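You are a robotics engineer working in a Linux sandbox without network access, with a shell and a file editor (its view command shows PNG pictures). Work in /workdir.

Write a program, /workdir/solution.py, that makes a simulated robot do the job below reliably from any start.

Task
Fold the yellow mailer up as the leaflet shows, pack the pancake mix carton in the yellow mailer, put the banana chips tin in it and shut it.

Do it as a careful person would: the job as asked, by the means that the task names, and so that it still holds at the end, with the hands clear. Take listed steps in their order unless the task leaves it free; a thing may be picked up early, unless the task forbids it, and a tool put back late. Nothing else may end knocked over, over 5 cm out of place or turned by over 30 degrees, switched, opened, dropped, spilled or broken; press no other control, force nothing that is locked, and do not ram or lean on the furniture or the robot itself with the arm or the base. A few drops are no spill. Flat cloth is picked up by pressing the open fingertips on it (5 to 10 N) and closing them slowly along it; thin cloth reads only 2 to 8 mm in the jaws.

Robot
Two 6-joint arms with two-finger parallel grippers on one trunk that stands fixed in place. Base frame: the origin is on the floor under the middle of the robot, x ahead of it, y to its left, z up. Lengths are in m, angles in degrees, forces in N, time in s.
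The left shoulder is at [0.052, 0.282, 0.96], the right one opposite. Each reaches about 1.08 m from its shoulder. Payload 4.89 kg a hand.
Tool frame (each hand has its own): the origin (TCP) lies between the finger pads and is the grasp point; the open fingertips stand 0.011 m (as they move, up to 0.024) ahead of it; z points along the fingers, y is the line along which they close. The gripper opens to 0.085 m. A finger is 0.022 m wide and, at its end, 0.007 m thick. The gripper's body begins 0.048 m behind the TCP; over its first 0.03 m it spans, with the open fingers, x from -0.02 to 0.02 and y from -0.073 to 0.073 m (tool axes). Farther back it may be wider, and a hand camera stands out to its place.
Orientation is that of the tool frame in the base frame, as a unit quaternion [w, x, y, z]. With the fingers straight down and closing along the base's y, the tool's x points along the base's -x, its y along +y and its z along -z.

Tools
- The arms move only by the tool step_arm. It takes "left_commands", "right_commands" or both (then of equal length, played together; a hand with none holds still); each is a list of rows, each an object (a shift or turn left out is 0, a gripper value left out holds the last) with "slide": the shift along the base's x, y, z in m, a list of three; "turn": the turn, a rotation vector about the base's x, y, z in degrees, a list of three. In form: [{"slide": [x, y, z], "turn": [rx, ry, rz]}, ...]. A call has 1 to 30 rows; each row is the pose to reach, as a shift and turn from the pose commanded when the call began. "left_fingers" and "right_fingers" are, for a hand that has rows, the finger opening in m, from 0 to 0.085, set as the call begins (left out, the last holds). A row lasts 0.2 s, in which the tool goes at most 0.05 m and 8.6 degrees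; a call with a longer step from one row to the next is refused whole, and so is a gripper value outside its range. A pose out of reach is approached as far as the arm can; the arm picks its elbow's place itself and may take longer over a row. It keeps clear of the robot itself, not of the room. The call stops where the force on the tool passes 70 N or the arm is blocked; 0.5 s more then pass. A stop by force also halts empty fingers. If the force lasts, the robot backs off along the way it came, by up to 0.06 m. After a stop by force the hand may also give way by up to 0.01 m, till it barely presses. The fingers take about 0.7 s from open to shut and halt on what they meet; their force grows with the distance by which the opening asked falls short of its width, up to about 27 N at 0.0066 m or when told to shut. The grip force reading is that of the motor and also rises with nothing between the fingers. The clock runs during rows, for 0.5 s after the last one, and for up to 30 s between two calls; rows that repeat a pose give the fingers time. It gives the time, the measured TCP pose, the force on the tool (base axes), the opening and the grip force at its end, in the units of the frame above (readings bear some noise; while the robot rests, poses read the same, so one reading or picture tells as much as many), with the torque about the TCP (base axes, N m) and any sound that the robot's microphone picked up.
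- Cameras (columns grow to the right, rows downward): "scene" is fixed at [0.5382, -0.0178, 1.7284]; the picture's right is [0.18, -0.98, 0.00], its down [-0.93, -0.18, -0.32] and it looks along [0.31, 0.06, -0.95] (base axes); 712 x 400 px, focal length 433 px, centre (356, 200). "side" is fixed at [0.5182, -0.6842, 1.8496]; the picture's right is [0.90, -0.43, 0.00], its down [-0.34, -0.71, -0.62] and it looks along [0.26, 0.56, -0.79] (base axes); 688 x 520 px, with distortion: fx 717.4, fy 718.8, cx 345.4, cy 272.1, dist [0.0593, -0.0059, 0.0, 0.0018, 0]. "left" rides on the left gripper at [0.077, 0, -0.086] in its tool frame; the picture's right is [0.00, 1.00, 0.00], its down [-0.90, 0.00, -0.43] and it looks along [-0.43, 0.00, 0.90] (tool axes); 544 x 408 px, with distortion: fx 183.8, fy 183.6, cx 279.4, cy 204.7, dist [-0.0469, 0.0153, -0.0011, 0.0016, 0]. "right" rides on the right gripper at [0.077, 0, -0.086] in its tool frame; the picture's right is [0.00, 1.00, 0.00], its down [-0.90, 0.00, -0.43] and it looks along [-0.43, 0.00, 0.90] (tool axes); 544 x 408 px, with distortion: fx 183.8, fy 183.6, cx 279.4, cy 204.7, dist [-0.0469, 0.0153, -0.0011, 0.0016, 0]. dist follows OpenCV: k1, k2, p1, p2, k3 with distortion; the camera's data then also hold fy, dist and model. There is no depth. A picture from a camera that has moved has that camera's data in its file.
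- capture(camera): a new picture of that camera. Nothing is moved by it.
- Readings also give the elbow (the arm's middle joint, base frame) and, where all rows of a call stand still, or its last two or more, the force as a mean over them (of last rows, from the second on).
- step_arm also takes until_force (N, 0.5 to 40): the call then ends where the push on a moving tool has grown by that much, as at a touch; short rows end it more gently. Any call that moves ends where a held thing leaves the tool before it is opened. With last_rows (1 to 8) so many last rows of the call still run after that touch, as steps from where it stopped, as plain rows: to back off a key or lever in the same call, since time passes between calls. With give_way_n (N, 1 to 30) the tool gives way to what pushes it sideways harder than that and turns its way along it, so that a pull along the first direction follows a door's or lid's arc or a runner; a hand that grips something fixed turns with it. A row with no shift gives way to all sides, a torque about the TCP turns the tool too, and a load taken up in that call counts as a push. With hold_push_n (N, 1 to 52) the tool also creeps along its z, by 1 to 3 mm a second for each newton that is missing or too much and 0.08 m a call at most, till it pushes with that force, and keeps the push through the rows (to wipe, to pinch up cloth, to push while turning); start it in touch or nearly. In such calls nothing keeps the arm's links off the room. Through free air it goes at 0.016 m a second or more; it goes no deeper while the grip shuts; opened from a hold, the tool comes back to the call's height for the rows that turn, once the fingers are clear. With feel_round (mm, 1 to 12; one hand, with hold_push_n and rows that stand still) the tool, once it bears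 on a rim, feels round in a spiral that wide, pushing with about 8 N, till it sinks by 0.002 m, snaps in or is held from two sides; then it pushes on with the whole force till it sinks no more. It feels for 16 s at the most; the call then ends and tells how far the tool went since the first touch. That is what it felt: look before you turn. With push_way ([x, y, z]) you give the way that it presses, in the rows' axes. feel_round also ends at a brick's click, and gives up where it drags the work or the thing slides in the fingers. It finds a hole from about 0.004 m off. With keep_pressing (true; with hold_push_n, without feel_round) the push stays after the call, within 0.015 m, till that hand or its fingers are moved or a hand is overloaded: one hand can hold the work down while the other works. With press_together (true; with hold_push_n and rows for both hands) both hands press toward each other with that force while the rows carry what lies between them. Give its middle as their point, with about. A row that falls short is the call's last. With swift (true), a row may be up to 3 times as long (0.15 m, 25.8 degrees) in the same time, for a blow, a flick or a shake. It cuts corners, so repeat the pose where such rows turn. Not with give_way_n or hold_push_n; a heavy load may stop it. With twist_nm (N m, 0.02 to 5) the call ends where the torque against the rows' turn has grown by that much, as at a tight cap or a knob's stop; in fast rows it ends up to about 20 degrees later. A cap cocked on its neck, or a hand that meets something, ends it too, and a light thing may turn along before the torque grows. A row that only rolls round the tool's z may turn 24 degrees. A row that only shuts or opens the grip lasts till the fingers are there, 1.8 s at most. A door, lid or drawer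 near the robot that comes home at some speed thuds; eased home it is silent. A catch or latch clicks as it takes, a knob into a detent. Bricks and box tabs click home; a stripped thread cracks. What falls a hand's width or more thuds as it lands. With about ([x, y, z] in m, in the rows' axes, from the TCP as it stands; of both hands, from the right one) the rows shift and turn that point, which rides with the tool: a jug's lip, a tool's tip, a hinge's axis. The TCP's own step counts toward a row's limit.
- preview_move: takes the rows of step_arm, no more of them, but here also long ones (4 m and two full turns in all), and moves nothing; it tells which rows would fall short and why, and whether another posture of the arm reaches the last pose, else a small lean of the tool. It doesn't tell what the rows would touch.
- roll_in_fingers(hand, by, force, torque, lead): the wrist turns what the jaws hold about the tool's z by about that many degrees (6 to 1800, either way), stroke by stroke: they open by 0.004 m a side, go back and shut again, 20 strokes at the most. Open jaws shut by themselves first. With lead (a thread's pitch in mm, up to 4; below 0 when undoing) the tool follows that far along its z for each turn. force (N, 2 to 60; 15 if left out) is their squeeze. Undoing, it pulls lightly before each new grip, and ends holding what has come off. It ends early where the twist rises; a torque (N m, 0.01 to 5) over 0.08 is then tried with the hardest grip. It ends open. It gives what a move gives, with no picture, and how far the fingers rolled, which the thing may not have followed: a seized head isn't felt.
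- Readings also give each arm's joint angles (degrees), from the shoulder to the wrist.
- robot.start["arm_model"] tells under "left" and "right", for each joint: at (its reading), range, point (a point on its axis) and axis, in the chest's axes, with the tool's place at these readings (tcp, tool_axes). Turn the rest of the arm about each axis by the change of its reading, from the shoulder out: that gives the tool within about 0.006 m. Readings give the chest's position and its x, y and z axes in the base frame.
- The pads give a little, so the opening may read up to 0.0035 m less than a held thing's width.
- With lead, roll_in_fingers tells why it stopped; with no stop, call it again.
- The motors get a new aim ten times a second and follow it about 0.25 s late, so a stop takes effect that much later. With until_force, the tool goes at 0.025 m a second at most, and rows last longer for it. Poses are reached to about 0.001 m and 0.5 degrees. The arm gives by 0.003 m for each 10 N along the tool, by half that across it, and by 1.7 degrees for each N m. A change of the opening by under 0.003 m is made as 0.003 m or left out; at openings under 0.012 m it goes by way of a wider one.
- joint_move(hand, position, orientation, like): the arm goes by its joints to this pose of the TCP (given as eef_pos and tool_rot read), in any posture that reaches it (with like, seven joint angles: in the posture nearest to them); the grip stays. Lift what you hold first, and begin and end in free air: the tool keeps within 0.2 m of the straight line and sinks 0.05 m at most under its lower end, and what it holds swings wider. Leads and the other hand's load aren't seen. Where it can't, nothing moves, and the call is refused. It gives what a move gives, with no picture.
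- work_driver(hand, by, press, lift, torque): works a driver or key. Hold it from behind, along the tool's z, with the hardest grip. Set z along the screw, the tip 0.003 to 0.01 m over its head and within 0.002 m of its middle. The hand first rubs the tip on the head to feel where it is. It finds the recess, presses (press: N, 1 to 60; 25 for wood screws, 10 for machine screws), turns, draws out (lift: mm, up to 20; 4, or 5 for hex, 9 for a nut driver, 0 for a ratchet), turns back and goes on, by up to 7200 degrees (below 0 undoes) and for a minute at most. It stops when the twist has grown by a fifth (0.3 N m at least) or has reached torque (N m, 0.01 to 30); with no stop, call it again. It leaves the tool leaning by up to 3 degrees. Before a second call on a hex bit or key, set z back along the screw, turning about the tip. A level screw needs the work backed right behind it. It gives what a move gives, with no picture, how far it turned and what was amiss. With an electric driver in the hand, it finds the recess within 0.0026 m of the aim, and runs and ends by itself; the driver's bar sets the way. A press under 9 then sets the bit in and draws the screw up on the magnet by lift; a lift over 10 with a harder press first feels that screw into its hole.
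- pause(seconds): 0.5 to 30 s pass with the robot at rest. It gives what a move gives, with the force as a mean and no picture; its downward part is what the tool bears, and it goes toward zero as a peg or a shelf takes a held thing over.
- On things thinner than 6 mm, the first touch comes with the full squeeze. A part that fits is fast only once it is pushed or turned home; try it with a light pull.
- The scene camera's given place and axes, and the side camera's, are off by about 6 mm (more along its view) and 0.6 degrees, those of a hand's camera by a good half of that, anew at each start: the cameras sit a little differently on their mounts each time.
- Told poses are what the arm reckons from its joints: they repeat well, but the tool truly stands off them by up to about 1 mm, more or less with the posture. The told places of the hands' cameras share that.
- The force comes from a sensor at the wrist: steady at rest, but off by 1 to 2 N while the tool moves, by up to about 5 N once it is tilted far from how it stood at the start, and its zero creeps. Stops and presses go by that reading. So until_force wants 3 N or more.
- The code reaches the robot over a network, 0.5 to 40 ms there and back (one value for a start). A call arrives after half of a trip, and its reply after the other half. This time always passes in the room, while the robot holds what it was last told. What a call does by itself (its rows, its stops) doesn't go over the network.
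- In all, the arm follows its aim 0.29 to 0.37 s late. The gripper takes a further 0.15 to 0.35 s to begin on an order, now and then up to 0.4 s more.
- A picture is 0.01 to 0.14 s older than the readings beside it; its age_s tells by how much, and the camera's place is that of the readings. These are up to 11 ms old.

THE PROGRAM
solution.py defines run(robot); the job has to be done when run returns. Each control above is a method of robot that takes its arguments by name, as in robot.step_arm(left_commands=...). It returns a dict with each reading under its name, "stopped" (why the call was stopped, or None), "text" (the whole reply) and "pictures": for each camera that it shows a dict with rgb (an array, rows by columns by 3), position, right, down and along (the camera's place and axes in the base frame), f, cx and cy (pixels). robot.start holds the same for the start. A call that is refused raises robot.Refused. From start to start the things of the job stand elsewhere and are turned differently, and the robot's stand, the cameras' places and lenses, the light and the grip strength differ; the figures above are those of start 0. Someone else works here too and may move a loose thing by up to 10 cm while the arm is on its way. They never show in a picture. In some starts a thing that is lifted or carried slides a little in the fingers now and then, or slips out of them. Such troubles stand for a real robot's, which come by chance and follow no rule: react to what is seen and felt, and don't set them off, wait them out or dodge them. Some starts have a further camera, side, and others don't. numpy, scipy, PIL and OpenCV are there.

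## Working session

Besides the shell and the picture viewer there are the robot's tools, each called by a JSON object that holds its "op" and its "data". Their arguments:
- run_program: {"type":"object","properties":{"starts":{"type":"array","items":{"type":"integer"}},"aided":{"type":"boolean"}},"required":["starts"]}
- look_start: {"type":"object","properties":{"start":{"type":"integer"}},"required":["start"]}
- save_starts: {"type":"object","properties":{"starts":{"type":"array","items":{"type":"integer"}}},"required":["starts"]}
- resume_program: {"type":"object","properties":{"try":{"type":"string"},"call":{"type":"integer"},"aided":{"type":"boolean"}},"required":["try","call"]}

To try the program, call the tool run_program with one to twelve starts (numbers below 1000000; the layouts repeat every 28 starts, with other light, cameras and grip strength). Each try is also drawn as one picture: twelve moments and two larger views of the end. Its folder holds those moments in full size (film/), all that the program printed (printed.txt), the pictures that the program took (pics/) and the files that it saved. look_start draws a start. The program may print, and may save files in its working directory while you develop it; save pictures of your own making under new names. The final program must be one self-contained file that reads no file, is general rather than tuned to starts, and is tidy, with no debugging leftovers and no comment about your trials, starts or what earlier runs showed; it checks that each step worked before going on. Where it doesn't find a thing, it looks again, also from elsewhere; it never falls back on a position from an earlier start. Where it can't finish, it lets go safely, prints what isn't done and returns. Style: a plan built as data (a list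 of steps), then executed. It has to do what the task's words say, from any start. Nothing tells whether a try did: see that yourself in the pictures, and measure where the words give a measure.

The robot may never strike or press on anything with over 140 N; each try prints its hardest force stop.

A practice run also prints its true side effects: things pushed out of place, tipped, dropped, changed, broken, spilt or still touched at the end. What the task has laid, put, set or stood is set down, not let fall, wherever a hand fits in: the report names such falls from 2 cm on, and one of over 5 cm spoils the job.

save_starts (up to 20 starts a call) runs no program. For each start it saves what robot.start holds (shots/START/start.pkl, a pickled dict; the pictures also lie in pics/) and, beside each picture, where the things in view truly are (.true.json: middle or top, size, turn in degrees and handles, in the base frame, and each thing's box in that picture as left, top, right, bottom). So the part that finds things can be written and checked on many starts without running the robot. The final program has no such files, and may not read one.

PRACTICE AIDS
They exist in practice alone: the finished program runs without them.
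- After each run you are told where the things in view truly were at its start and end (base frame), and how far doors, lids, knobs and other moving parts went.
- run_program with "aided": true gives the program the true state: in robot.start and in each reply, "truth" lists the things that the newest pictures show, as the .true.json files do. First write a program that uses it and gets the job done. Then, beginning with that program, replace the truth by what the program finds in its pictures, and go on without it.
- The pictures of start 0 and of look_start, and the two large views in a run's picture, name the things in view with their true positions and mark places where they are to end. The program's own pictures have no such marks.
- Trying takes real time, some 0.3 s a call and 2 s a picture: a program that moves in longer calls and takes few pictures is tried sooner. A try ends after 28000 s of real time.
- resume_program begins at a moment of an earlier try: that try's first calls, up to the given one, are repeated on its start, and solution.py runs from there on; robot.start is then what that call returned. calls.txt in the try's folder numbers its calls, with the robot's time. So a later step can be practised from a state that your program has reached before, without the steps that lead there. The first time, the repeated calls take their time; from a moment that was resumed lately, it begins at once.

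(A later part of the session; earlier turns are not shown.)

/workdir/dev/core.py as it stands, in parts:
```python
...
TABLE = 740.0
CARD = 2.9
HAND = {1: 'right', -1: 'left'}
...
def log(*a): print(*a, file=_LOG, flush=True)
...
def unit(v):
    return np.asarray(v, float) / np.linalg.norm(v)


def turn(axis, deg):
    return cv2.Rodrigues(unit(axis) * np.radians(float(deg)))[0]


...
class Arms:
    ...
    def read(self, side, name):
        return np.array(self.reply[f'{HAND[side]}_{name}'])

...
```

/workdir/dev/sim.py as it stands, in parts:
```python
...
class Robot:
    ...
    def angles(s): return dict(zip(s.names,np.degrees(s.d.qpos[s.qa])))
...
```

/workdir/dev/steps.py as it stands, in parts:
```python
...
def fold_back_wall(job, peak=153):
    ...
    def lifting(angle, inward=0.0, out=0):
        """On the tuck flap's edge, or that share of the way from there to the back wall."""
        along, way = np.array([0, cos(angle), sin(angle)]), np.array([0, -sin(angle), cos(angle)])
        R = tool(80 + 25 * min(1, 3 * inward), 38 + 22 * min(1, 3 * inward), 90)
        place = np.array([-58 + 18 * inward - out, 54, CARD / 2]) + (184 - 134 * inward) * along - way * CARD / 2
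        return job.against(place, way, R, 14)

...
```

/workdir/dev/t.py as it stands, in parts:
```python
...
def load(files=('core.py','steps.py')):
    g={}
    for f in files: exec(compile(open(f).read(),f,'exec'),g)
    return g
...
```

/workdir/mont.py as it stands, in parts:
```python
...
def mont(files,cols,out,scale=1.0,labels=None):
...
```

{"op": "resume_program", "data": {"try": "runs/016_start20", "call": 146, "aided": true}}

```text
start 20: the program ran to its end; ended at 468 s after 56 calls; force stops 0; side effects: none; picture: runs/017_start20/film.png
truly, at the start (base frame, m): yellow mailer middle [0.753, -0.071, 0.741], turned -88.0 degrees; pancake mix carton middle [0.81, 0.355, 0.75], turned 113.0 degrees; yellow mailer inside top [0.757, -0.071, 0.743], turned -88.0 degrees; banana chips tin middle [0.873, -0.283, 0.749], turned -109.0 degrees; yellow mailer right inner wall middle [0.759, -0.26, 0.741], turned to 0.0 degrees (shut 90.0, open 0.0); yellow mailer right front ear middle [0.672, -0.182, 0.741], turned to -0.0 degrees (shut 90.0, open 0.0); yellow mailer right wall top middle [0.758, -0.226, 0.741], turned to 0.0 degrees (shut 90.0, open 0.0); yellow mailer right outer wall middle [0.757, -0.191, 0.741], turned to -0.0 degrees (shut 90.0, open 0.0); yellow mailer front wall middle [0.668, -0.074, 0.741], turned to -0.0 degrees (shut 90.0, open 0.0); yellow mailer right back ear middle [0.841, -0.177, 0.741], turned to 0.0 degrees (shut 90.0, open 0.0); yellow mailer left inner wall middle [0.747, 0.118, 0.741], turned to 0.0 degrees (shut 90.0, open 0.0); yellow mailer left front ear middle [0.666, 0.035, 0.741], turned to -0.0 degrees (shut 90.0, open 0.0); yellow mailer left wall top middle [0.748, 0.084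, 0.741], turned to 0.0 degrees (shut 90.0, open 0.0); yellow mailer left outer wall middle [0.749, 0.049, 0.741], turned to -0.0 degrees (shut 90.0, open 0.0); yellow mailer back wall middle [0.839, -0.068, 0.741], turned to -0.0 degrees (shut 90.0, open 0.0); yellow mailer right lid wing middle [0.926, -0.166, 0.741], turned to 0.0 degrees (shut 90.0, open 0.0)
truly, at the end (base frame, m): yellow mailer middle [0.731, 0.013, 0.741], turned -91.0 degrees; pancake mix carton middle [0.731, 0.013, 0.753], turned 89.0 degrees; yellow mailer inside top [0.735, 0.013, 0.743], turned -91.0 degrees; banana chips tin middle [0.726, 0.014, 0.772], turned -110.0 degrees; yellow mailer right wall top middle [0.729, -0.072, 0.804], turned to 93.1 degrees (shut 90.0, open 0.0); yellow mailer right front ear middle [0.699, -0.071, 0.772], turned to 89.5 degrees (shut 90.0, open 0.0); yellow mailer right outer wall middle [0.729, -0.075, 0.773], turned to 89.6 degrees (shut 90.0, open 0.0); yellow mailer right inner wall middle [0.729, -0.068, 0.773], turned to 86.3 degrees (shut 90.0, open 0.0); yellow mailer right lid wing middle [0.731, -0.062, 0.779], turned to 94.8 degrees (shut 90.0, open 0.0); yellow mailer left wall top middle [0.733, 0.099, 0.805], turned to 87.4 degrees (shut 90.0, open 0.0); yellow mailer right back ear middle [0.759, -0.072, 0.771], turned to 89.5 degrees (shut 90.0, open 0.0); yellow mailer left front ear middle [0.703, 0.099, 0.772], turned to 89.5 degrees (shut 90.0, open 0.0); yellow mailer left outer wall middle [0.733, 0.102, 0.773], turned to 89.6 degrees (shut 90.0, open 0.0); yellow mailer left lid wing middle [0.734, 0.088, 0.779], turned to 95.3 degrees (shut 90.0, open 0.0); yellow mailer left inner wall middle [0.733, 0.095, 0.774], turned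 to 91.9 degrees (shut 90.0, open 0.0); yellow mailer lid middle [0.732, 0.013, 0.802], turned to 91.5 degrees (shut 90.0, open 0.0)
truly, parts that move: yellow mailer right inner wall turns from 90 (shut) to 0 (open) degrees: 0 at the start, 0 to 109.7 on the way, 86.3 at the end; yellow mailer right front ear turns from 90 (shut) to 0 (open) degrees: -0 at the start, -68.2 to 150.8 on the way, 89.5 at the end; yellow mailer right wall top turns from 90 (shut) to 0 (open) degrees: 0 at the start, -0.1 to 94.3 on the way, 93.1 at the end; yellow mailer right outer wall turns from 90 (shut) to 0 (open) degrees: -0 at the start, -0 to 90.4 on the way, 89.6 at the end; yellow mailer front wall turns from 90 (shut) to 0 (open) degrees: -0 at the start, -3 to 158 on the way, 89.4 at the end; yellow mailer right back ear turns from 90 (shut) to 0 (open) degrees: 0 at the start, -49.3 to 149.1 on the way, 89.5 at the end; yellow mailer left inner wall turns from 90 (shut) to 0 (open) degrees: 0 at the start, 0 to 109.6 on the way, 91.9 at the end; yellow mailer left front ear turns from 90 (shut) to 0 (open) degrees: -0 at the start, -68.2 to 150 on the way, 89.5 at the end
```

```bash
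cd /workdir; cut -c1-130 $(ls -d runs/* | tail -1)/log.txt | grep -v -E '^(wing [39]0)'; ls $(ls -d runs/* | tail -1)/pics
```

```text
holding | rwt=84 lwt=87 lfe=90 rfe=90 row=90 low=90 riw=95 liw=92 rbe=90 lbe=90 fw=90 lid=-1 bw=89 | 0,-1 -90  L-2,-3,16 R0,0,0
wing 170 | rlw=160 fw=90 lid=-5 | 0,0 -90  L-2,-2,16 R0,-1,2
wing off | rlw=95 bw=89 | 0,0 -90  L-2,-2,16 R-1,-1,1
let go | lid=-2 | 0,0 -90  L-1,0,0 R-1,-2,1
===== wing time 351.9
holding |  | 1,-1 -90  L-1,0,0 R2,-5,19
wing 170 | llw=160 fw=90 lid=-4 | 1,-1 -91  L-1,-2,1 R1,-3,19
wing off | llw=161 bw=89 | 1,-1 -91  L0,0,-1 R1,-3,19
let go | llw=95 lid=-1 | 1,-1 -91  L0,1,-1 R0,0,0
===== wing2 time 390.8
top held | rwt=93 riw=88 | 0,1 -91  L0,1,-1 R4,-8,23
flap gripped | rwt=94 riw=86 lid=1 | 0,1 -91  L-1,0,0 R3,-6,22
flap 30 | tf=28 | 0,2 -91  L0,-2,2 R1,-4,21
flap 95 | tf=94 | 0,3 -91  L1,-2,2 R-1,0,21
flap off | lid=0 tf=52 bw=90 | 0,3 -91  L0,-1,1 R0,-1,20
===== flap time 422.4
over |  | 0,0 -91  L-1,-1,0 R0,-1,21
cup | lid=8 tf=96 | 0,0 -91  L-1,0,5 R-1,-1,21
lid 25 | lid=31 tf=106 bw=91 | 0,0 -91  L-2,-3,7 R-1,-1,20
lid 50 | lid=57 tf=108 bw=89 | 0,0 -91  L0,-5,4 R-1,0,20
lid 58 | lid=65 tf=107 | 0,0 -91  L0,-4,4 R-1,-1,20
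lid 66 | lid=73 tf=106 bw=88 | 0,0 -91  L0,-5,3 R-1,-1,20
lid 72 | lid=70 tf=103 bw=90 | 0,0 -91  L-1,0,1 R0,-1,21
shut | lid=92 tf=88 bw=91 | 0,0 -91  L-1,0,4 R-1,-1,20
off | fw=89 | 0,0 -91  L-1,1,0 R-1,-1,21
end | rwt=93 | 1,-1 -91  L0,1,0 R-1,-1,1
===== shut time 456.1
later |  | 0,0 -91  L-1,1,0 R-1,-1,1
183_scene.json
183_scene.png
244_side.json
244_side.png
```

View /workdir/runs/017_start20/pics/244_side.png

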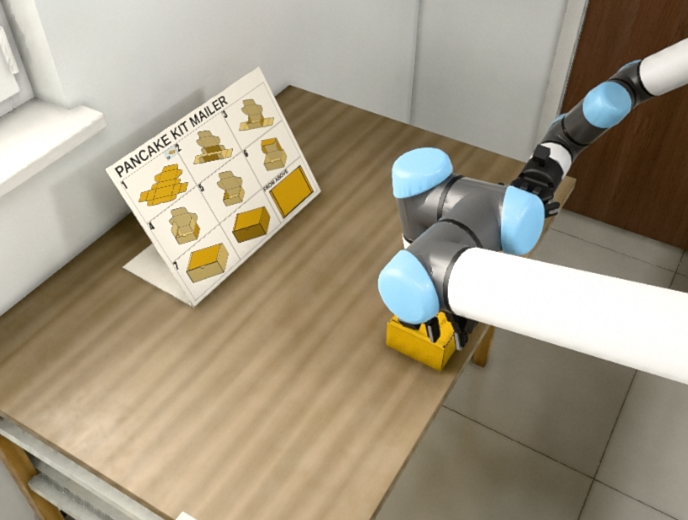

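```bash
cd /workdir; cp solution.py dev/aided_v1.py; cp dev/steps.py dev/steps_v1.py; cat mont.py dev/viz.py; ls shots/0 shots/0/pics; python - <<'E'
import pickle
s=pickle.load(open('shots/0/start.pkl','rb')); print(s.keys()); print({k:(v if k!='rgb' else v.shape) for k,v in s['pictures']['right'].items()})
import glob
print([ (n, 'side' in pickle.load(open('shots/%d/start.pkl'%n,'rb'))['pictures']) for n in range(40)].count)
print(sum('side' in pickle.load(open('shots/%d/start.pkl'%n,'rb'))['pictures'] for n in range(40)))
E
```

```text
import sys,cv2,numpy as np
def mont(files,cols,out,scale=1.0,labels=None):
    ims=[cv2.imread(f) if isinstance(f,str) else f for f in files]
    ims=[cv2.resize(i,None,fx=scale,fy=scale,interpolation=cv2.INTER_AREA if scale<1 else cv2.INTER_CUBIC) for i in ims]
    h=max(i.shape[0] for i in ims); w=max(i.shape[1] for i in ims)
    rows=-(-len(ims)//cols)
    M=np.zeros((rows*h,cols*w,3),np.uint8)
    for k,i in enumerate(ims):
        r,c=divmod(k,cols); M[r*h:r*h+i.shape[0],c*w:c*w+i.shape[1]]=i
        if labels: cv2.putText(M,str(labels[k]),(c*w+4,r*h+16),0,0.5,(0,0,255),2)
    cv2.imwrite(out,M)
import numpy as np,cv2,json
def loadpic(f):
    c=json.load(open(f[:-4]+'.json')); c['rgb']=cv2.imread(f)[:,:,::-1].copy(); return c
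def project(c,P):
    P=np.asarray(P,float)-c['position']
    z=P@c['along']; x=P@c['right']/z; y=P@c['down']/z
    if 'dist' in c:
        k1,k2,p1,p2,k3=c['dist']; r=x*x+y*y; k=1+k1*r+k2*r*r+k3*r**3
        x,y=x*k+2*p1*x*y+p2*(r+2*x*x),y*k+p1*(r+2*y*y)+2*p2*x*y
    return np.stack([c['f']*x+c['cx'],c.get('fy',c['f'])*y+c['cy']],-1)
def rect(c,org,yaw,ur,vr,res,z,grid=True):
    a=np.radians(yaw); U,V=np.meshgrid(np.arange(ur[0],ur[1],res),np.arange(vr[1],vr[0],-res))
    P=np.stack([org[0]+U*np.cos(a)-V*np.sin(a),org[1]+U*np.sin(a)+V*np.cos(a),U*0+z],-1)
    m=project(c,P).astype(np.float32)
    im=cv2.remap(c['rgb'][:,:,::-1].copy(),m[...,0],m[...,1],cv2.INTER_CUBIC)
    if grid:
        o=im.copy()
        for u in np.arange(np.ceil(ur[0]/.02)*.02,ur[1],.02):
            x=int(round((u-ur[0])/res)); cv2.line(o,(x,0),(x,9999),(255,0,0),1); cv2.putText(im,'%d'%round(u*1000),(x+1,12),0,.4,(255,255,255))
        for v in np.arange(np.ceil(vr[0]/.02)*.02,vr[1],.02):
            y=int(round((vr[1]-v)/res)); cv2.line(o,(0,y),(9999,y),(255,0,0),1); cv2.putText(im,'%d'%round(v*1000),(1,y-1),0,.4,(255,255,255))
        im=cv2.addWeighted(im,.7,o,.3,0)
    return im
shots/0:
pics
start.pkl

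shots/0/pics:
000_left.json
000_left.png
000_left.true.json
000_right.json
000_right.png
000_right.true.json
000_scene.json
000_scene.png
000_scene.true.json
000_side.json
000_side.png
000_side.true.json
dict_keys(['stopped', 'text', 'time_s', 'left_eef_pos', 'left_tool_rot', 'left_wrist_force', 'left_torque', 'left_gripper_width', 'left_grip_force', 'left_joint angles', 'left_elbow', 'right_eef_pos', 'right_tool_rot', 'right_wrist_force', 'right_torque', 'right_gripper_width', 'right_grip_force', 'right_joint angles', 'right_elbow', 'chest position', 'chest axes', 'pictures', 'arm_model'])
{'position': array([ 0.5306, -0.2432,  1.1175]), 'right': array([-1.e-04,  1.e+00, -7.e-04]), 'down': array([9.027e-01, 4.000e-04, 4.303e-01]), 'along': array([ 4.303e-01, -6.000e-04, -9.027e-01]), 'f': 183.8, 'cx': 279.4, 'cy': 204.7, 'fy': 183.6, 'dist': array([-0.0469,  0.0153, -0.0011,  0.0016,  0.    ]), 'model': 'radial', 'age_s': 0.045, 'rgb': (408, 544, 3)}
<built-in method count of list object at 0x7f524a7d43c0>
40
```

```bash
cd /workdir; python - <<'E'
from mont import *
mont(['shots/%d/pics/000_scene.png'%n for n in range(0,28)],6,'m.png',0.46,list(range(28)))
E
```

```text
(no output)
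```

View /workdir/m.png

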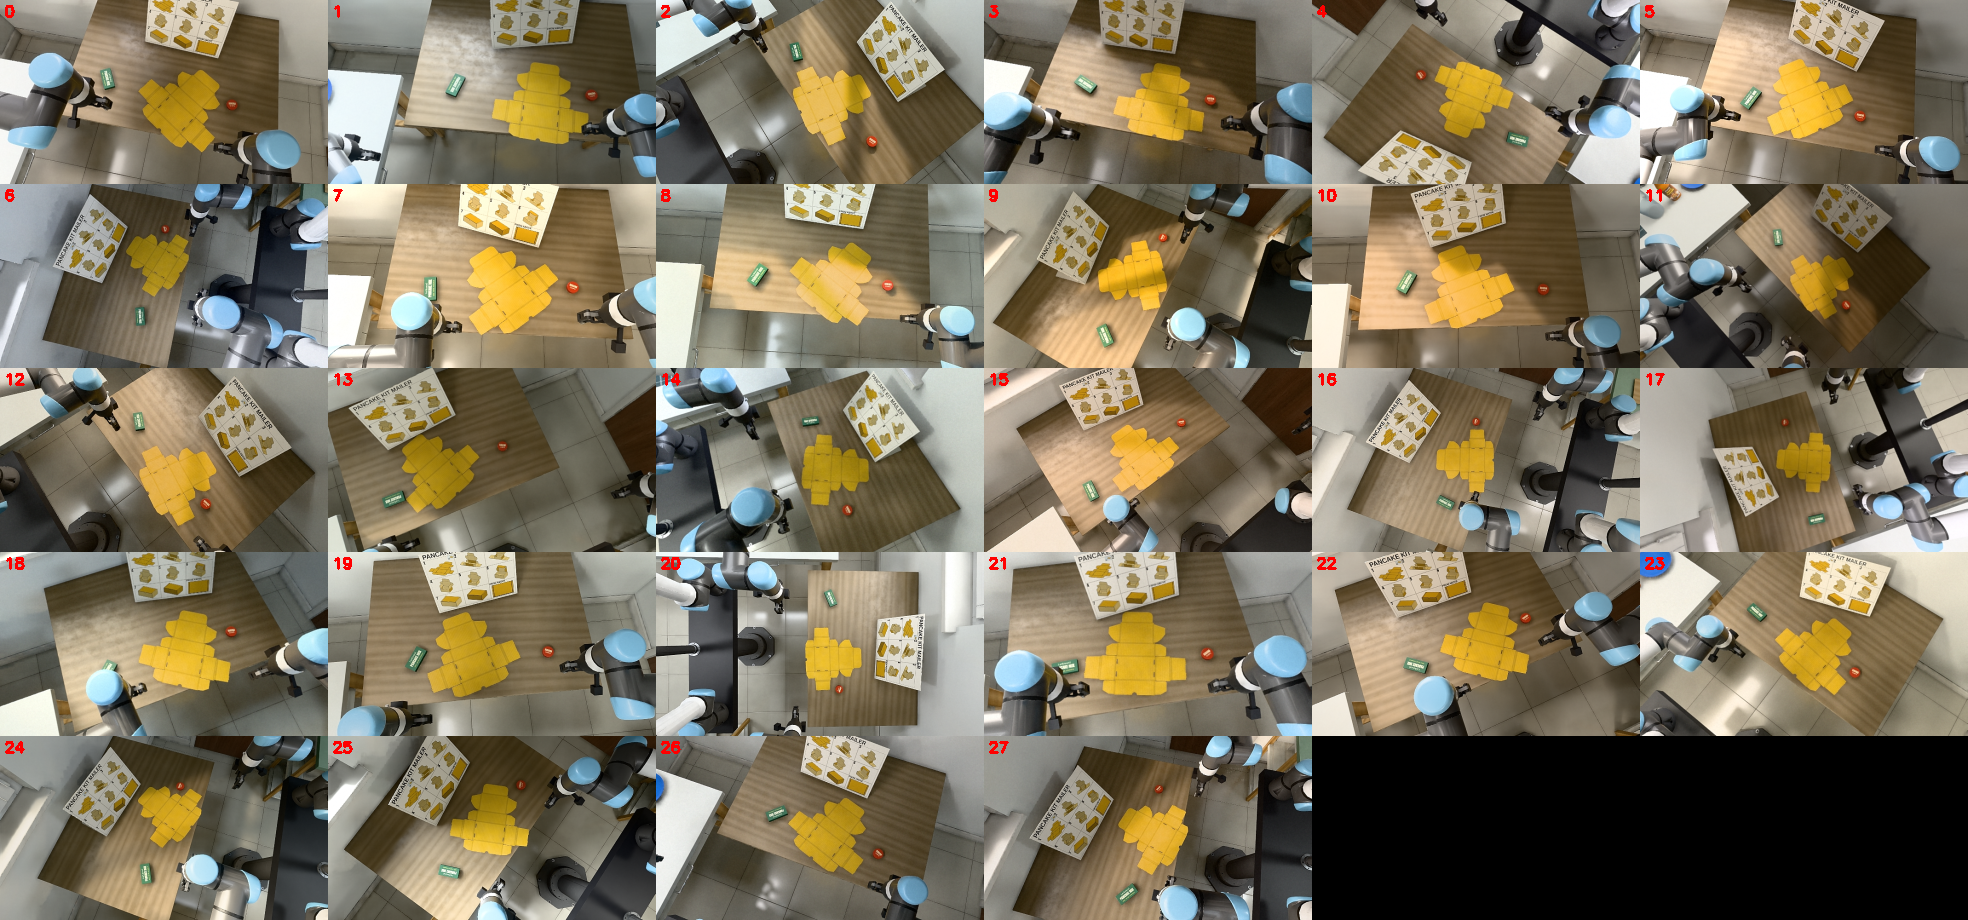

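```bash
cd /workdir; python - <<'E'
from mont import *
import pickle
ims=[]
for n in (8,12,6,15):
    s=pickle.load(open('shots/%d/start.pkl'%n,'rb'))['pictures']
    for c in ('scene','right'):
        rgb=cv2.resize(s[c]['rgb'],(544,int(544*s[c]['rgb'].shape[0]/s[c]['rgb'].shape[1]))).astype(np.float32)
        R,G,B=rgb.transpose(2,0,1)
        y=(G-B)/(np.maximum(R,G)+12)
        ims+= [rgb[:,:,::-1].astype(np.uint8), cv2.applyColorMap(np.clip(y*330,0,255).astype(np.uint8),cv2.COLORMAP_TURBO)]
mont(ims,4,'m.png',0.8)
E
python -c "
import json;t=json.load(open('/workdir/shots/8/pics/000_scene.true.json'));t=t['things'] if isinstance(t,dict) else t
print([x for x in t if 'now' not in x])"
```

```text
[{'name': 'yellow mailer', 'centre': [0.775, 0.111, 0.741], 'size': [0.176, 0.108, 0.003], 'yaw': -125.0, 'tilt': 0, 'foot_top_z': [0.74, 0.743], 'box': [331, 191, 419, 274]}, {'name': 'pancake mix carton', 'centre': [0.833, 0.476, 0.75], 'size': [0.11, 0.055, 0.02], 'yaw': -30.0, 'tilt': 0, 'foot_top_z': [0.74, 0.76], 'box': [197, 171, 245, 223]}, {'name': 'yellow mailer inside', 'top': [0.778, 0.109, 0.743], 'size': [0.132, 0.081], 'yaw': -125.0}, {'name': 'banana chips tin', 'centre': [0.819, -0.185, 0.749], 'size': [0.054, 0.054, 0.018], 'yaw': -93.0, 'tilt': 0, 'foot_top_z': [0.74, 0.758], 'box': [491, 209, 516, 232]}]
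```

View /workdir/m.png

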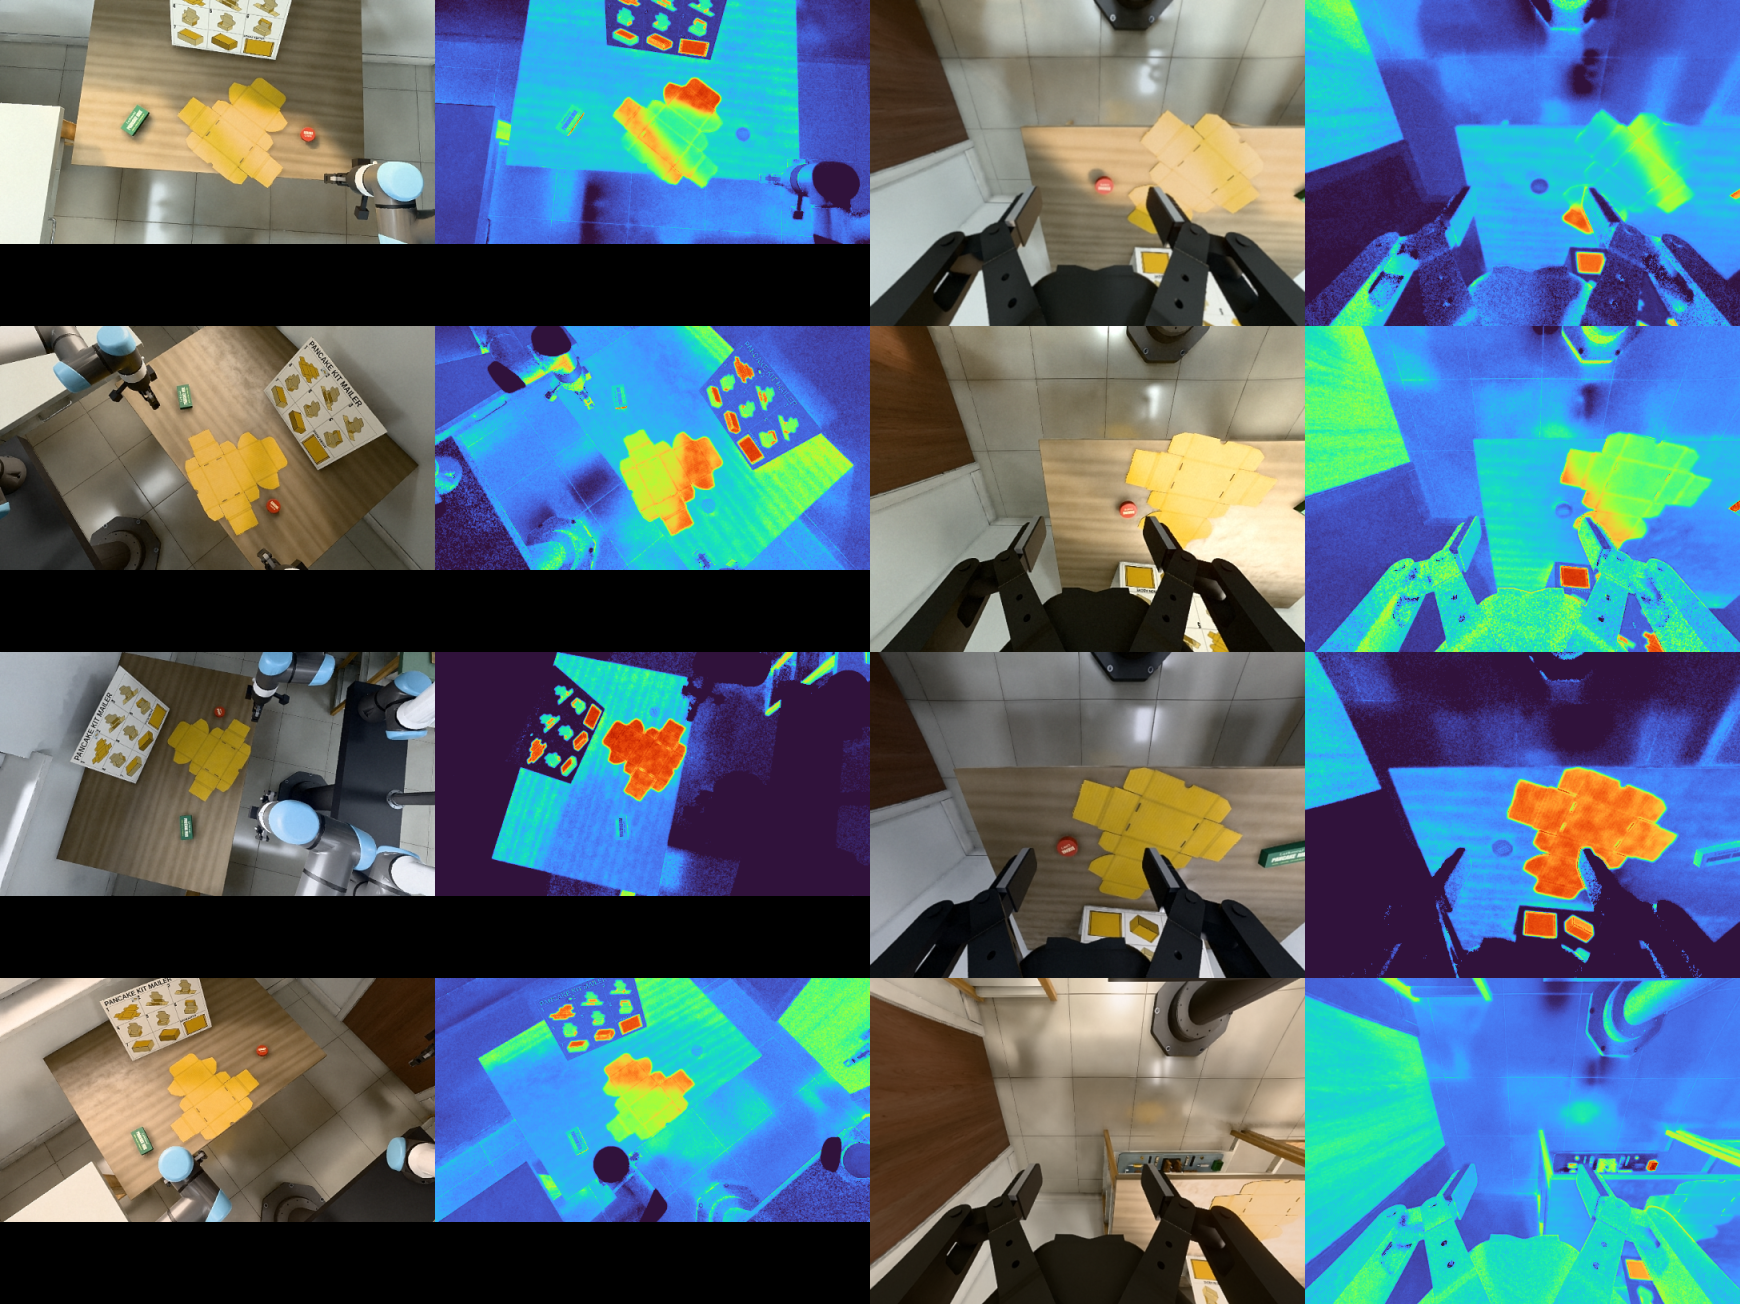

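```bash
cd /workdir/dev; cat > sight.py <<'E'


def flat_blank():
    """Panel by panel: the panel it hangs on, a point and the direction of its crease, and its outline."""
    def across(*half):
        return [*half, *[(-u, v) for u, v in half[::-1]]]

    panels = {'base': (None, (0, 0), X, across((88, -54), (88, 54))),
              'front wall': ('base', (0, -54), -X, across((86, -117), (86, -54))),
              'back wall': ('base', (0, 54), X, across((86, 54), (86, 117))),
              'lid': ('back wall', (0, 117.1), X, across((78, 117), (78, 221.4))),
              'tuck flap': ('lid', (0, 221.4), X, across((73, 221.4), (73, 258), (70.3, 268), (63, 275.3), (53, 278)))}
    ear = np.array([(85.3, 57.8), (131, 57.8), (134.6, 61.5), (134.6, 100), (110, 113.7), (85.3, 115.3)])
    wing = [(78, 118), (88, 119.3), (100, 123.5), (110, 131), (120, 143), (132, 163), (132, 195), (78, 213.5)]
    for side, hand in HAND.items():
        for name, parent, u, outline in (
                ('front ear', 'front wall', 85, ear * (1, -1)),
                ('back ear', 'back wall', 85, ear),
                ('outer wall', 'base', 88.3, [(88, -55.8), (151.4, -55.8), (151.4, 55.8), (88, 55.8)]),
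                ('wall top', f'{hand} outer wall', 151.4, [(151.4, -52), (158.1, -52), (158.1, 52), (151.4, 52)]),
                ('inner wall', f'{hand} wall top', 158.1, [(158.1, -51.5), (220, -48.5), (220, 48.5), (158.1, 51.5)]),
                ('wing', 'lid', 77, wing)):
            panels[f'{hand} {name}'] = parent, (side * u, 0), -side * Y, np.array(outline) * (side, 1)
    return panels


def rim_points(panels, spacing=4):
    """Points along the panels' edges, with the edges' directions and the panels' numbers."""
    points, directions, owners = [], [], []
    for number, (_, _, _, outline) in enumerate(panels.values()):
        corners = np.pad(np.array(outline, float), ((0, 0), (0, 1)))
        for a, b in zip(corners, np.roll(corners, -1, 0)):
            count = max(2, int(np.linalg.norm(b - a) / spacing))
            points += [a + (b - a) * (i + 0.5) / count for i in range(count)]
            directions += [unit(b - a)] * count
            owners += [number] * count
    return np.array(points), np.array(directions), np.array(owners)


PANELS = flat_blank()
CREASES = list(PANELS)[1:]
STATE = ['x', 'y', 'yaw', *CREASES]
RIM, RIM_DIRECTION, RIM_OWNER = rim_points(PANELS)
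CAMERAS = {'scene': (6, 6, 10, 0.6, 0.6, 0.6), 'side': (6, 6, 10, 0.6, 0.6, 0.6),
           'left': (3, 3, 4, 0.35, 0.35, 0.35), 'right': (3, 3, 4, 0.35, 0.35, 0.35)}
PICTURE_DOUBT = np.array([0.5, 0.5, 0.7, 0.1, 0.1, 0.1, 0.4])


def panel_frames(state):
    """The axes and the origins of all panels for a place, a turn and the creases' angles."""
    frames = {'base': (turn(Z, state[2]), np.array([state[0], state[1], TABLE + CARD / 2]))}
    for name, angle in zip(CREASES, state[3:]):
        parent, point, axis, _ = PANELS[name]
        (R, origin), bend, point = frames[parent], turn(axis, angle), np.array([*point, 0])
        frames[name] = R @ bend, origin + R @ (point - bend @ point)
    return [np.array(part) for part in zip(*frames.values())]


def placed(frames, points, owners):
    return np.einsum('nij,nj->ni', frames[0][owners], points) + frames[1][owners]


class View:
    """A picture, with the correction found for its camera's mount."""

    def __init__(self, camera, picture, mount):
        self.camera, self.picture, self.mount = camera, picture, mount
        self.axes = np.array([picture['right'], picture['down'], picture['along']]).T
        self.position = np.array(picture['position']) * 1000
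        self.colour = cv2.GaussianBlur(picture['rgb'].astype(np.float32), (0, 0), 0.7)
        red, green, blue = self.colour.transpose(2, 0, 1)
        light = np.maximum(red, green) + 40
        self.yellow = (np.minimum(red, green) - blue) / light
        self.green = (green - red) / light
        self.red = (red - green - np.abs(green - blue)) / light
        self.robot = ((light < 85) | (blue > red + 25)).astype(np.float32)

    def project(self, points, nudge=0):
        """Pixels of the points; those behind the camera or far beside it become NaN."""
        mount, picture = self.mount + nudge, self.picture
        local = (points - self.position) @ self.axes
        local = local - mount[:3] - np.cross(np.radians(mount[3:]), local)
        depth = np.where(local[..., 2] > 0.4 * np.hypot(local[..., 0], local[..., 1]), local[..., 2], np.nan)
        x, y = local[..., 0] / depth, local[..., 1] / depth
        k1, k2, p1, p2, k3 = picture.get('dist', np.zeros(5))
        r = x * x + y * y
        k = 1 + r * (k1 + r * (k2 + r * k3))
        x, y = x * k + 2 * p1 * x * y + p2 * (r + 2 * x * x), y * k + 2 * p2 * x * y + p1 * (r + 2 * y * y)
        return np.stack([picture['f'] * x + picture['cx'], picture.get('fy', picture['f']) * y + picture['cy']], -1)

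    @staticmethod
    def sample(image, pixels, outside=np.nan):
        pixels = np.nan_to_num(pixels, nan=-9).astype(np.float32)
        return cv2.remap(image, pixels[..., 0], pixels[..., 1], cv2.INTER_LINEAR, borderValue=(outside,) * 3)

    def map(self, image, xs, ys, height):
        """The image laid on a level plane: rows along x, columns along y."""
        x, y = np.meshgrid(xs, ys, indexing='ij')
        return self.sample(image, self.project(np.stack([x, y, x * 0 + TABLE + height], -1)))

    def faces(self, frames):
        return np.array([self.project(placed(frames, RIM + face * CARD / 2 * Z, RIM_OWNER)) for face in (-1, 1)])

    def silhouette(self, faces):
        mask = np.zeros(self.yellow.shape, np.uint8)
        for number in range(len(PANELS)):
            pixels = faces[:, RIM_OWNER == number].reshape(-1, 2)
            pixels = pixels[~np.isnan(pixels[:, 0])]
            if len(pixels) > 2:
                cv2.fillConvexPoly(mask, cv2.convexHull(np.round(pixels * 8).astype(np.int32)), 1, shift=3)
        return mask.astype(np.float32)

    def outline(self, frames):
        """The rim points on the mailer's outline: their numbers, places on their panels, pixels and outward normals."""
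        faces = self.faces(frames)
        tangent = self.project(placed(frames, RIM + RIM_DIRECTION - CARD / 2 * Z, RIM_OWNER)) - faces[0]
        normal = tangent[:, ::-1] * (1, -1) / (np.linalg.norm(tangent, axis=1)[:, None] + 1e-9)
        mask = self.silhouette(faces)
        covered = self.sample(mask, faces.mean(0)[:, None] + normal[:, None] * np.array([[-1.], [1.]]) * (
            2.5 + np.abs(np.sum((faces[1] - faces[0]) * normal, 1)) / 2)[:, None, None])
        normal *= np.sign(covered[:, :1] - covered[:, 1:])
        chosen = np.flatnonzero(np.abs(covered[:, 0] - covered[:, 1]) > 0.8)
        upper = (np.sum((faces[1] - faces[0]) * normal, 1) > 0)[chosen].astype(int)
        return chosen, RIM[chosen] + np.outer(upper - 0.5, CARD * Z), faces[upper, chosen], normal[chosen]

    def edges(self, pixels, normals, reach):
        """For each point, how far along its normal the yellow ends, and how clearly."""
        offsets = np.arange(-np.ceil(reach.max()) - 2, np.ceil(reach.max()) + 2.1, 0.5)
        lines = pixels[:, None] + normals[:, None] * offsets[:, None]
        yellow, robot = self.sample(self.yellow, lines), self.sample(self.robot, lines)
        offsets, inner = offsets[4:-4], yellow[:, :-8]
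        drop = np.nan_to_num(yellow[:, 2:-6] - yellow[:, 6:-2])
        merit = drop * (inner > 0.17) * (robot[:, 8:] < 0.5) * np.clip(1 - (offsets / reach[:, None]) ** 2 / 2, 0.5, 1)
        merit[np.abs(offsets) > reach[:, None]] = 0
        rows, best = np.arange(len(pixels)), np.clip(merit.argmax(1), 1, len(offsets) - 2)
        before, top, after = (drop[rows, best + i] for i in (-1, 0, 1))
        peak = (top >= before) & (top > after) & (merit[rows, best] > 0)
        between = (after - before) / np.maximum(2 * top - before - after, 1e-6) / 4
        return offsets[best] + between * peak, np.clip((top - 0.025) / 0.06, 0, 1) * peak


class Sight:
    """What is known of the mailer's place and creases, and of the cameras' mounts, kept by a Kalman filter."""

    def __init__(self):
        self.mean = np.zeros(len(STATE) + 6 * len(CAMERAS))
        self.spread = np.diag(np.concatenate([np.full(len(STATE), 0.3), *CAMERAS.values()]) ** 2)
        self.mounts = {camera: len(STATE) + 6 * i + np.arange(6) for i, camera in enumerate(CAMERAS)}

    def __getitem__(self, name):
        return self.mean[STATE.index(name)]

    def doubt(self, name):
        return np.sqrt(np.diag(self.spread)[STATE.index(name)])

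    def expect(self, name, value, doubt):
        i = STATE.index(name)
        self.mean[i] = value
        self.spread[i], self.spread[:, i], self.spread[i, i] = 0, 0, doubt ** 2

    def loosen(self, name, doubt):
        self.spread[STATE.index(name), STATE.index(name)] += doubt ** 2

    def view(self, camera, picture):
        return View(camera, picture, self.mean[self.mounts[camera]])

    def search(self, views):
        """Find the flat blank anywhere on the table."""
        xs, ys, half = np.arange(250., 1350, 4), np.arange(-750., 750, 4), 76
        maps = [view.map(view.yellow, xs, ys, CARD) for view in views]
        slopes = np.nan_to_num([np.gradient(np.clip(m, 0.1, 0.5)) for m in maps])
        slopes = (slopes / (np.linalg.norm(slopes, axis=1, keepdims=True) + 0.04)).sum(0)
        best = -np.inf
        for yaw in range(0, 360, 3):
            shape = np.zeros((2 * half + 1,) * 2, np.float32)
            for _, _, _, outline in PANELS.values():
                cells = (np.array(outline) @ turn(Z, yaw)[:2, :2].T / 4 + half)[:, ::-1]
                cv2.fillConvexPoly(shape, np.round(cells * 8).astype(np.int32), 1, shift=3)
            wanted = np.gradient(cv2.GaussianBlur(shape, (0, 0), 1.3))
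            score = sum(cv2.matchTemplate(a.astype(np.float32), b, cv2.TM_CCORR) for a, b in zip(slopes, wanted))
            if score.max() > best:
                best, (i, j) = score.max(), np.unravel_index(score.argmax(), score.shape)
                found = xs[i + half], ys[j + half], yaw
        for name, value, doubt in zip(STATE, found, (12, 12, 3)):
            self.expect(name, value, doubt)

    def misfit(self, view, state, nudge, spread, shrink):
        """The outline's distances from the yellow's edges in one view, their slopes and their weights."""
        frames = panel_frames(state)
        numbers, points, pixels, normals = view.outline(frames)
        if len(numbers) < 12:
            return None
        world = placed(frames, points, RIM_OWNER[numbers])
        moved = [view.project(placed(panel_frames(state + step), points, RIM_OWNER[numbers])) for step in 0.1 * np.eye(len(state))]
        moved += [view.project(world, step) for step in 0.1 * np.eye(6)]
        slopes = np.nan_to_num(np.sum((np.array(moved) - pixels) * normals, -1).T / 0.1)
        reach = 2 + shrink * np.clip(2.5 * np.sqrt(np.sum(slopes @ spread * slopes, 1)), 1, 30)
        distance, clear = view.edges(pixels, normals, reach)
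        distance = distance - nudge[6]
        scale = view.picture['f'] / np.linalg.norm(world - view.position, axis=1)
        weight = clear / (1 + (distance / (0.3 * reach + 0.3 * scale)) ** 2) ** 2 / (1.2 ** 2 + (1.5 * scale) ** 2)
        return distance, slopes, weight, clear * (np.abs(distance) < 1.2 + scale)

    def refine(self, views):
        """Fit the outline to the views; tells the share of it that lies on an edge of the yellow."""
        size, count = len(self.mean), len(STATE)
        prior = np.concatenate([self.mean, np.zeros(7 * len(views))])
        firmness = np.diag(np.concatenate([np.zeros(size), np.tile(PICTURE_DOUBT ** -2, len(views))]))
        firmness[:size, :size] = np.linalg.inv(self.spread)
        guess = prior.copy()
        for shrink in (1, 1, 0.7, 0.7, 0.45, 0.45, 0.25, 0.25, 0.1, 0, 0):
            normal, pull, met = firmness.copy(), firmness @ (prior - guess), [np.zeros(1)]
            for i, view in enumerate(views):
                own = size + 7 * i + np.arange(7)
                shared = np.concatenate([np.arange(count), self.mounts[view.camera]])
                view.mount = guess[shared[count:]] + guess[own[:6]]
                found = self.misfit(view, guess[:count], guess[own], self.spread[np.ix_(shared, shared)], shrink)
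                if found:
                    distance, slopes, weight, hits = found
                    slopes = np.hstack([slopes, slopes[:, count:], np.ones((len(slopes), 1))])
                    used = np.concatenate([shared, own])
                    normal[np.ix_(used, used)] += slopes.T * weight @ slopes
                    pull[used] += slopes.T @ (weight * distance)
                    met.append(hits)
            guess += np.linalg.solve(normal, pull)
        self.mean, self.spread = guess[:size], np.linalg.inv(normal)[:size, :size]
        self.met = met
        return np.concatenate(met).mean()


def find_table_edge(views):
    """The x of the table's front edge: where the floor gives way to the wood."""
    xs, ys = np.arange(450., 800), np.arange(-340., 480, 8)
    total = np.zeros(len(xs) - 6)
    for view in views:
        colour = view.map(view.colour, xs, ys, 0)
        warmth = (colour[..., 0] - colour[..., 2]) / (colour[..., 0] + 40)
        rise = np.clip(warmth[6:] - warmth[:-6], -0.08, 0.08) + 0.2 * np.minimum(np.abs(np.log(
            (colour[6:, :, 0] + 20) / (colour[:-6, :, 0] + 20))), 0.4)
        total += np.nan_to_num(rise).sum(1)
    return xs[3 + cv2.GaussianBlur(total[None], (0, 0), 2).argmax()]


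def find_thing(views, colour, size, floor=0):
    """The middle and the long side's direction of a green or red thing of that size, from the nearest view that shows it whole."""
    xs, ys = np.arange(450., 1150, 1.5), np.arange(-650., 750, 1.5)
    sightings = []
    for view in views:
        mask = (view.map(getattr(view, colour), xs, ys, floor + size[2] / 2) > {'green': 0.1, 'red': 0.22}[colour]).astype(np.uint8)
        mask = cv2.morphologyEx(mask, cv2.MORPH_CLOSE, np.ones((9, 9), np.uint8))
        for contour in cv2.findContours(mask, cv2.RETR_EXTERNAL, cv2.CHAIN_APPROX_SIMPLE)[0]:
            corners = cv2.boxPoints(cv2.minAreaRect(contour))[:, ::-1] * 1.5 + (xs[0], ys[0])
            long, short = sorted((corners[1] - corners[0], corners[2] - corners[1]), key=np.linalg.norm, reverse=True)
            middle = np.array([*corners.mean(0), TABLE + floor])
            ray = middle - view.position
            slant = size[2] * np.hypot(*ray[:2]) / abs(ray[2])
            excess = np.linalg.norm([long, short], axis=1) - size[:2]
            if np.all((-8 < excess) & (excess < 8 + slant)):
                sightings.append((np.linalg.norm(ray) / view.picture['f'] + slant / 6, middle, np.degrees(np.arctan2(long[1], long[0]))))
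    return min(sightings, key=lambda sighting: sighting[0])[1:] if sightings else None
E
cat > v0.py <<'E'
import pickle,json,time,sys,numpy as np,cv2
for f in('core.py','sight.py'): exec(compile(open(f).read(),f,'exec'))
def truth(n):
    T={}
    for c in('scene','side','left','right'):
        t=json.load(open('../shots/%d/pics/000_%s.true.json'%(n,c))); T.update({x['name']:x for x in (t['things'] if isinstance(t,dict) else t)})
    return T
def overlay(S,v,zoom=2,crop=True):
    im=cv2.resize(v.picture['rgb'][:,:,::-1],None,fx=zoom,fy=zoom,interpolation=cv2.INTER_CUBIC); n,p,px,nr=v.outline(panel_frames(S.mean[:len(STATE)]))
    if len(n):
        d,c=v.edges(px,nr,np.full(len(n),2.))
        for q,cc in zip(px,c): cv2.circle(im,tuple(np.round(((q+.5)*zoom-.5)*8).astype(int).tolist()),7,(255,0,0) if cc>.5 else (0,0,255),-1,cv2.LINE_AA,3)
        if crop:
            c=np.clip(((px.min(0)+px.max(0))/2*zoom).astype(int),[250,200],[im.shape[1]-250,im.shape[0]-200]); im=im[c[1]-200:c[1]+200,c[0]-250:c[0]+250]
    return im
if __name__=='__main__':
  for n in map(int,sys.argv[1:]) if sys.argv[1:] else range(40):
    P=pickle.load(open('../shots/%d/start.pkl'%n,'rb'))['pictures']; T=truth(n); m=T['yellow mailer']; t0=time.time()
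    S=Sight(); V=[S.view(c,P[c]) for c in('scene','left','right')]; S.search(V)
    err=lambda: np.array([S['x']-m['centre'][0]*1000,S['y']-m['centre'][1]*1000,(S['yaw']-m['yaw']+180)%360-180])
    e0=err(); q=S.refine(V); o=[]
    for nm,col,sz in(('pancake mix carton','green',(110,55,20)),('banana chips tin','red',(54,54,18))):
        f=find_thing(V,col,np.array(sz)); o.append(None if f is None else np.r_[f[0][:2]-np.array(T[nm]['centre'][:2])*1000,(f[1]-T[nm]['yaw']+90)%180-90][:3 if col=='green' else 2].round().astype(int))
    print(n,e0.round().astype(int),err(),'%.2f'%q,'edge',[int(find_table_edge(x)) for x in [V]+[[v] for v in V]],*o,'%.1fs'%(time.time()-t0))
E
python v0.py 2>&1 | cut -c1-130
```

```text
0 [-3  0  0] [-3.5  0.2 -0.3] 0.61 edge [645, 644, 645, 621] [-4  0  0] [-2  1] 1.0s
1 [ 4 -7 -1] [-1.6 -2.2  0.2] 0.57 edge [578, 590, 580, 576] [-1 -2  0] [-2  0] 0.9s
2 [-2 -3 -1] [-4.5 -5.  -0.2] 0.39 edge [596, 597, 593, 579] [-4 -7  0] [-5 -3] 0.9s
3 [ 1 -4  1] [-3.4 -1.5  0.1] 0.56 edge [648, 648, 636, 649] [-2 -4  0] [-3 -1] 1.1s
4 [ 5 -5 -2] [ 0.2 -2.2 -0.7] 0.57 edge [602, 602, 602, 592] [ 2 -3 -1] [-2 -2] 1.0s
5 [ 2 -4  0] [0.5 1.1 0.4] 0.59 edge [601, 602, 600, 601] [ 0 -1  0] [1 3] 0.9s
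6 [-1 -1  1] [-0.7 -1.7 -0.2] 0.55 edge [599, 600, 598, 598] [-1 -2  0] [ 1 -3] 0.9s
7 [ 0 -2  1] [-5.2 -2.6 -0.6] 0.55 edge [592, 593, 590, 593] [-3 -3  0] [-6 -2] 0.9s
8 [ 7  3 -1] [-3.6 -1.6 -0.4] 0.36 edge [648, 648, 619, 648] [-4 -4  0] [-4 -2] 0.9s
9 [-2  1 -1] [-0.8 -2.7  0.1] 0.47 edge [600, 601, 592, 600] [-2 -5  0] [ 2 -3] 0.8s
10 [-1 -2  0] [-6.1 -3.  -0.2] 0.41 edge [645, 645, 620, 641] [-6 -4  0] [-4 -2] 0.8s
11 [-5  5  1] [-6.1  3.4 -0.2] 0.54 edge [641, 644, 636, 635] [-7  2  0] [-5  6] 0.9s
12 [-4 -3 -1] [-0.9 -2.3 -0.1] 0.59 edge [601, 601, 601, 602] [-3 -7  1] [ 0 -1] 0.9s
13 [-1 -4  1] [-3.6 -4.1 -0.2] 0.58 edge [596, 597, 591, 582] [-1 -3 -1] [-6 -2] 0.8s
14 [-2 -3 -1] [-5.2 -0.8 -0.2] 0.59 edge [589, 595, 587, 588] [-6 -1  0] [-3  0] 0.9s
15 [ 2 -8  1] [-1.5 -2.2 -0.4] 0.51 edge [652, 650, 642, 631] [-1 -3  0] [-1 -1] 0.9s
16 [ 6  2 -1] [ 1.1  1.  -0.4] 0.55 edge [651, 652, 651, 639] [ 1 -1  0] [1 2] 0.9s
17 [ 1 -2  1] [-1.9 -1.2 -0. ] 0.46 edge [647, 649, 644, 618] [-2 -1  0] [-2  0] 0.9s
18 [ 2 -7  0] [-1.2 -2.6  0.2] 0.57 edge [602, 602, 601, 602] [-2 -7 -3] [ 1 -1] 0.8s
19 [-5  4  1] [-5.3 -0.8  0.3] 0.61 edge [595, 595, 588, 595] [-4 -2  0] [-5  0] 0.9s
20 [1 1 1] [-0.6 -0.1 -0.1] 0.58 edge [639, 650, 638, 639] [-1 -4  0] [-1  0] 0.9s
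21 [-3  2  1] [-3.   3.9  0.5] 0.62 edge [597, 597, 596, 586] [-5  5  0] [-1  6] 0.8s
22 [ 2  5 -1] [-1.9 -0.2  0.4] 0.62 edge [647, 648, 644, 648] [-3 -1  0] [0 2] 0.8s
23 [-6 -4 -2] [-1.5 -0.2 -0.7] 0.55 edge [591, 599, 591, 583] [ 0 -2  0] [-1  1] 0.9s
24 [-4 -4  1] [-2.2 -1.5  0.2] 0.56 edge [649, 649, 648, 648] [-4 -5  0] [-2  0] 0.8s
25 [-1 -7  0] [-3.5 -2.9  0. ] 0.57 edge [598, 599, 596, 597] [-2 -4  0] [-3  0] 0.8s
26 [2 6 1] [-2.2 -1.7  0.4] 0.56 edge [597, 597, 580, 593] [-3 -2  0] [-2  1] 0.9s
27 [-3 -4  1] [-2.8 -2.8 -0.2] 0.52 edge [599, 599, 599, 600] [-4 -5  0] [-4  1] 0.8s
28 [-11   0   0] [-2.5 -2.  -0.4] 0.53 edge [624, 645, 624, 644] [-2 -2  0] [-2  0] 0.8s
29 [ 0  1 -1] [-1.6 -2.1  0.1] 0.56 edge [591, 595, 589, 596] [-1 -4  0] [-2 -2] 0.8s
30 [ 2 -3 -1] [-2.6 -1.6  0. ] 0.54 edge [597, 598, 597, 590] [-4 -1  0] [-1  0] 0.8s
31 [5 0 1] [1.5 3.  0.4] 0.55 edge [650, 645, 651, 603] [1 2 0] [2 3] 0.8s
32 [5 3 1] [ 0.3  1.9 -0.5] 0.57 edge [601, 601, 600, 602] [0 1 0] [1 2] 0.8s
33 [-6 -4  0] [-1.9 -2.2 -0.1] 0.55 edge [597, 596, 599, 595] [ 1 -4 -1] [-2 -3] 0.8s
34 [-1 -9  1] [-3.7 -1.5 -0.2] 0.58 edge [597, 597, 594, 598] [-5 -3  0] [-2 -1] 0.8s
35 [-4 -6  1] [-3.3 -5.8 -0. ] 0.47 edge [594, 594, 580, 597] [-5 -7  0] [-1 -4] 0.8s
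36 [-1 -1 -1] [-5.3 -2.  -0.4] 0.57 edge [632, 645, 633, 631] [-6 -3 -1] [-7 -1] 0.8s
37 [-6  5 -1] [-5.1 -0.1 -0.1] 0.53 edge [597, 597, 598, 597] [-3 -1  0] [-6  2] 0.8s
38 [-1 -6  0] [-2.3 -3.4 -0.2] 0.60 edge [649, 649, 637, 650] [-3 -5  0] [ 0 -2] 0.8s
39 [ 7 17 -2] [-2.3  1.1 -0.2] 0.57 edge [629, 648, 625, 634] [-3 -1  0] [-2  2] 0.8s
```

```bash
cd /workdir/dev; sed -i "s/\* y + picture\['cy'\]\], -1)/* y + picture['cy']], -1) - 0.5/" sight.py; cat > v1.py <<'E'
from v0 import *
sys.path.append('..'); from mont import mont
ims=[]; E=[]
for n in range(40):
    P=pickle.load(open('../shots/%d/start.pkl'%n,'rb'))['pictures']; m=truth(n)['yellow mailer']
    S=Sight(); V=[S.view(c,P[c]) for c in('scene','left','right')]; S.search(V); q=S.refine(V)
    E.append([S['x']-m['centre'][0]*1000,S['y']-m['centre'][1]*1000,(S['yaw']-m['yaw']+180)%360-180,q])
    if n in(8,6): ims+=[overlay(S,v,2.4) for v in V]
E=np.array(E); print(E.mean(0).round(2).tolist(),E.std(0).round(2).tolist())
mont(ims,3,'../m.png')
E
python v1.py
```

```text
[-1.69, -0.23, -0.09, 0.54] [1.93, 2.04, 0.29, 0.06]
```

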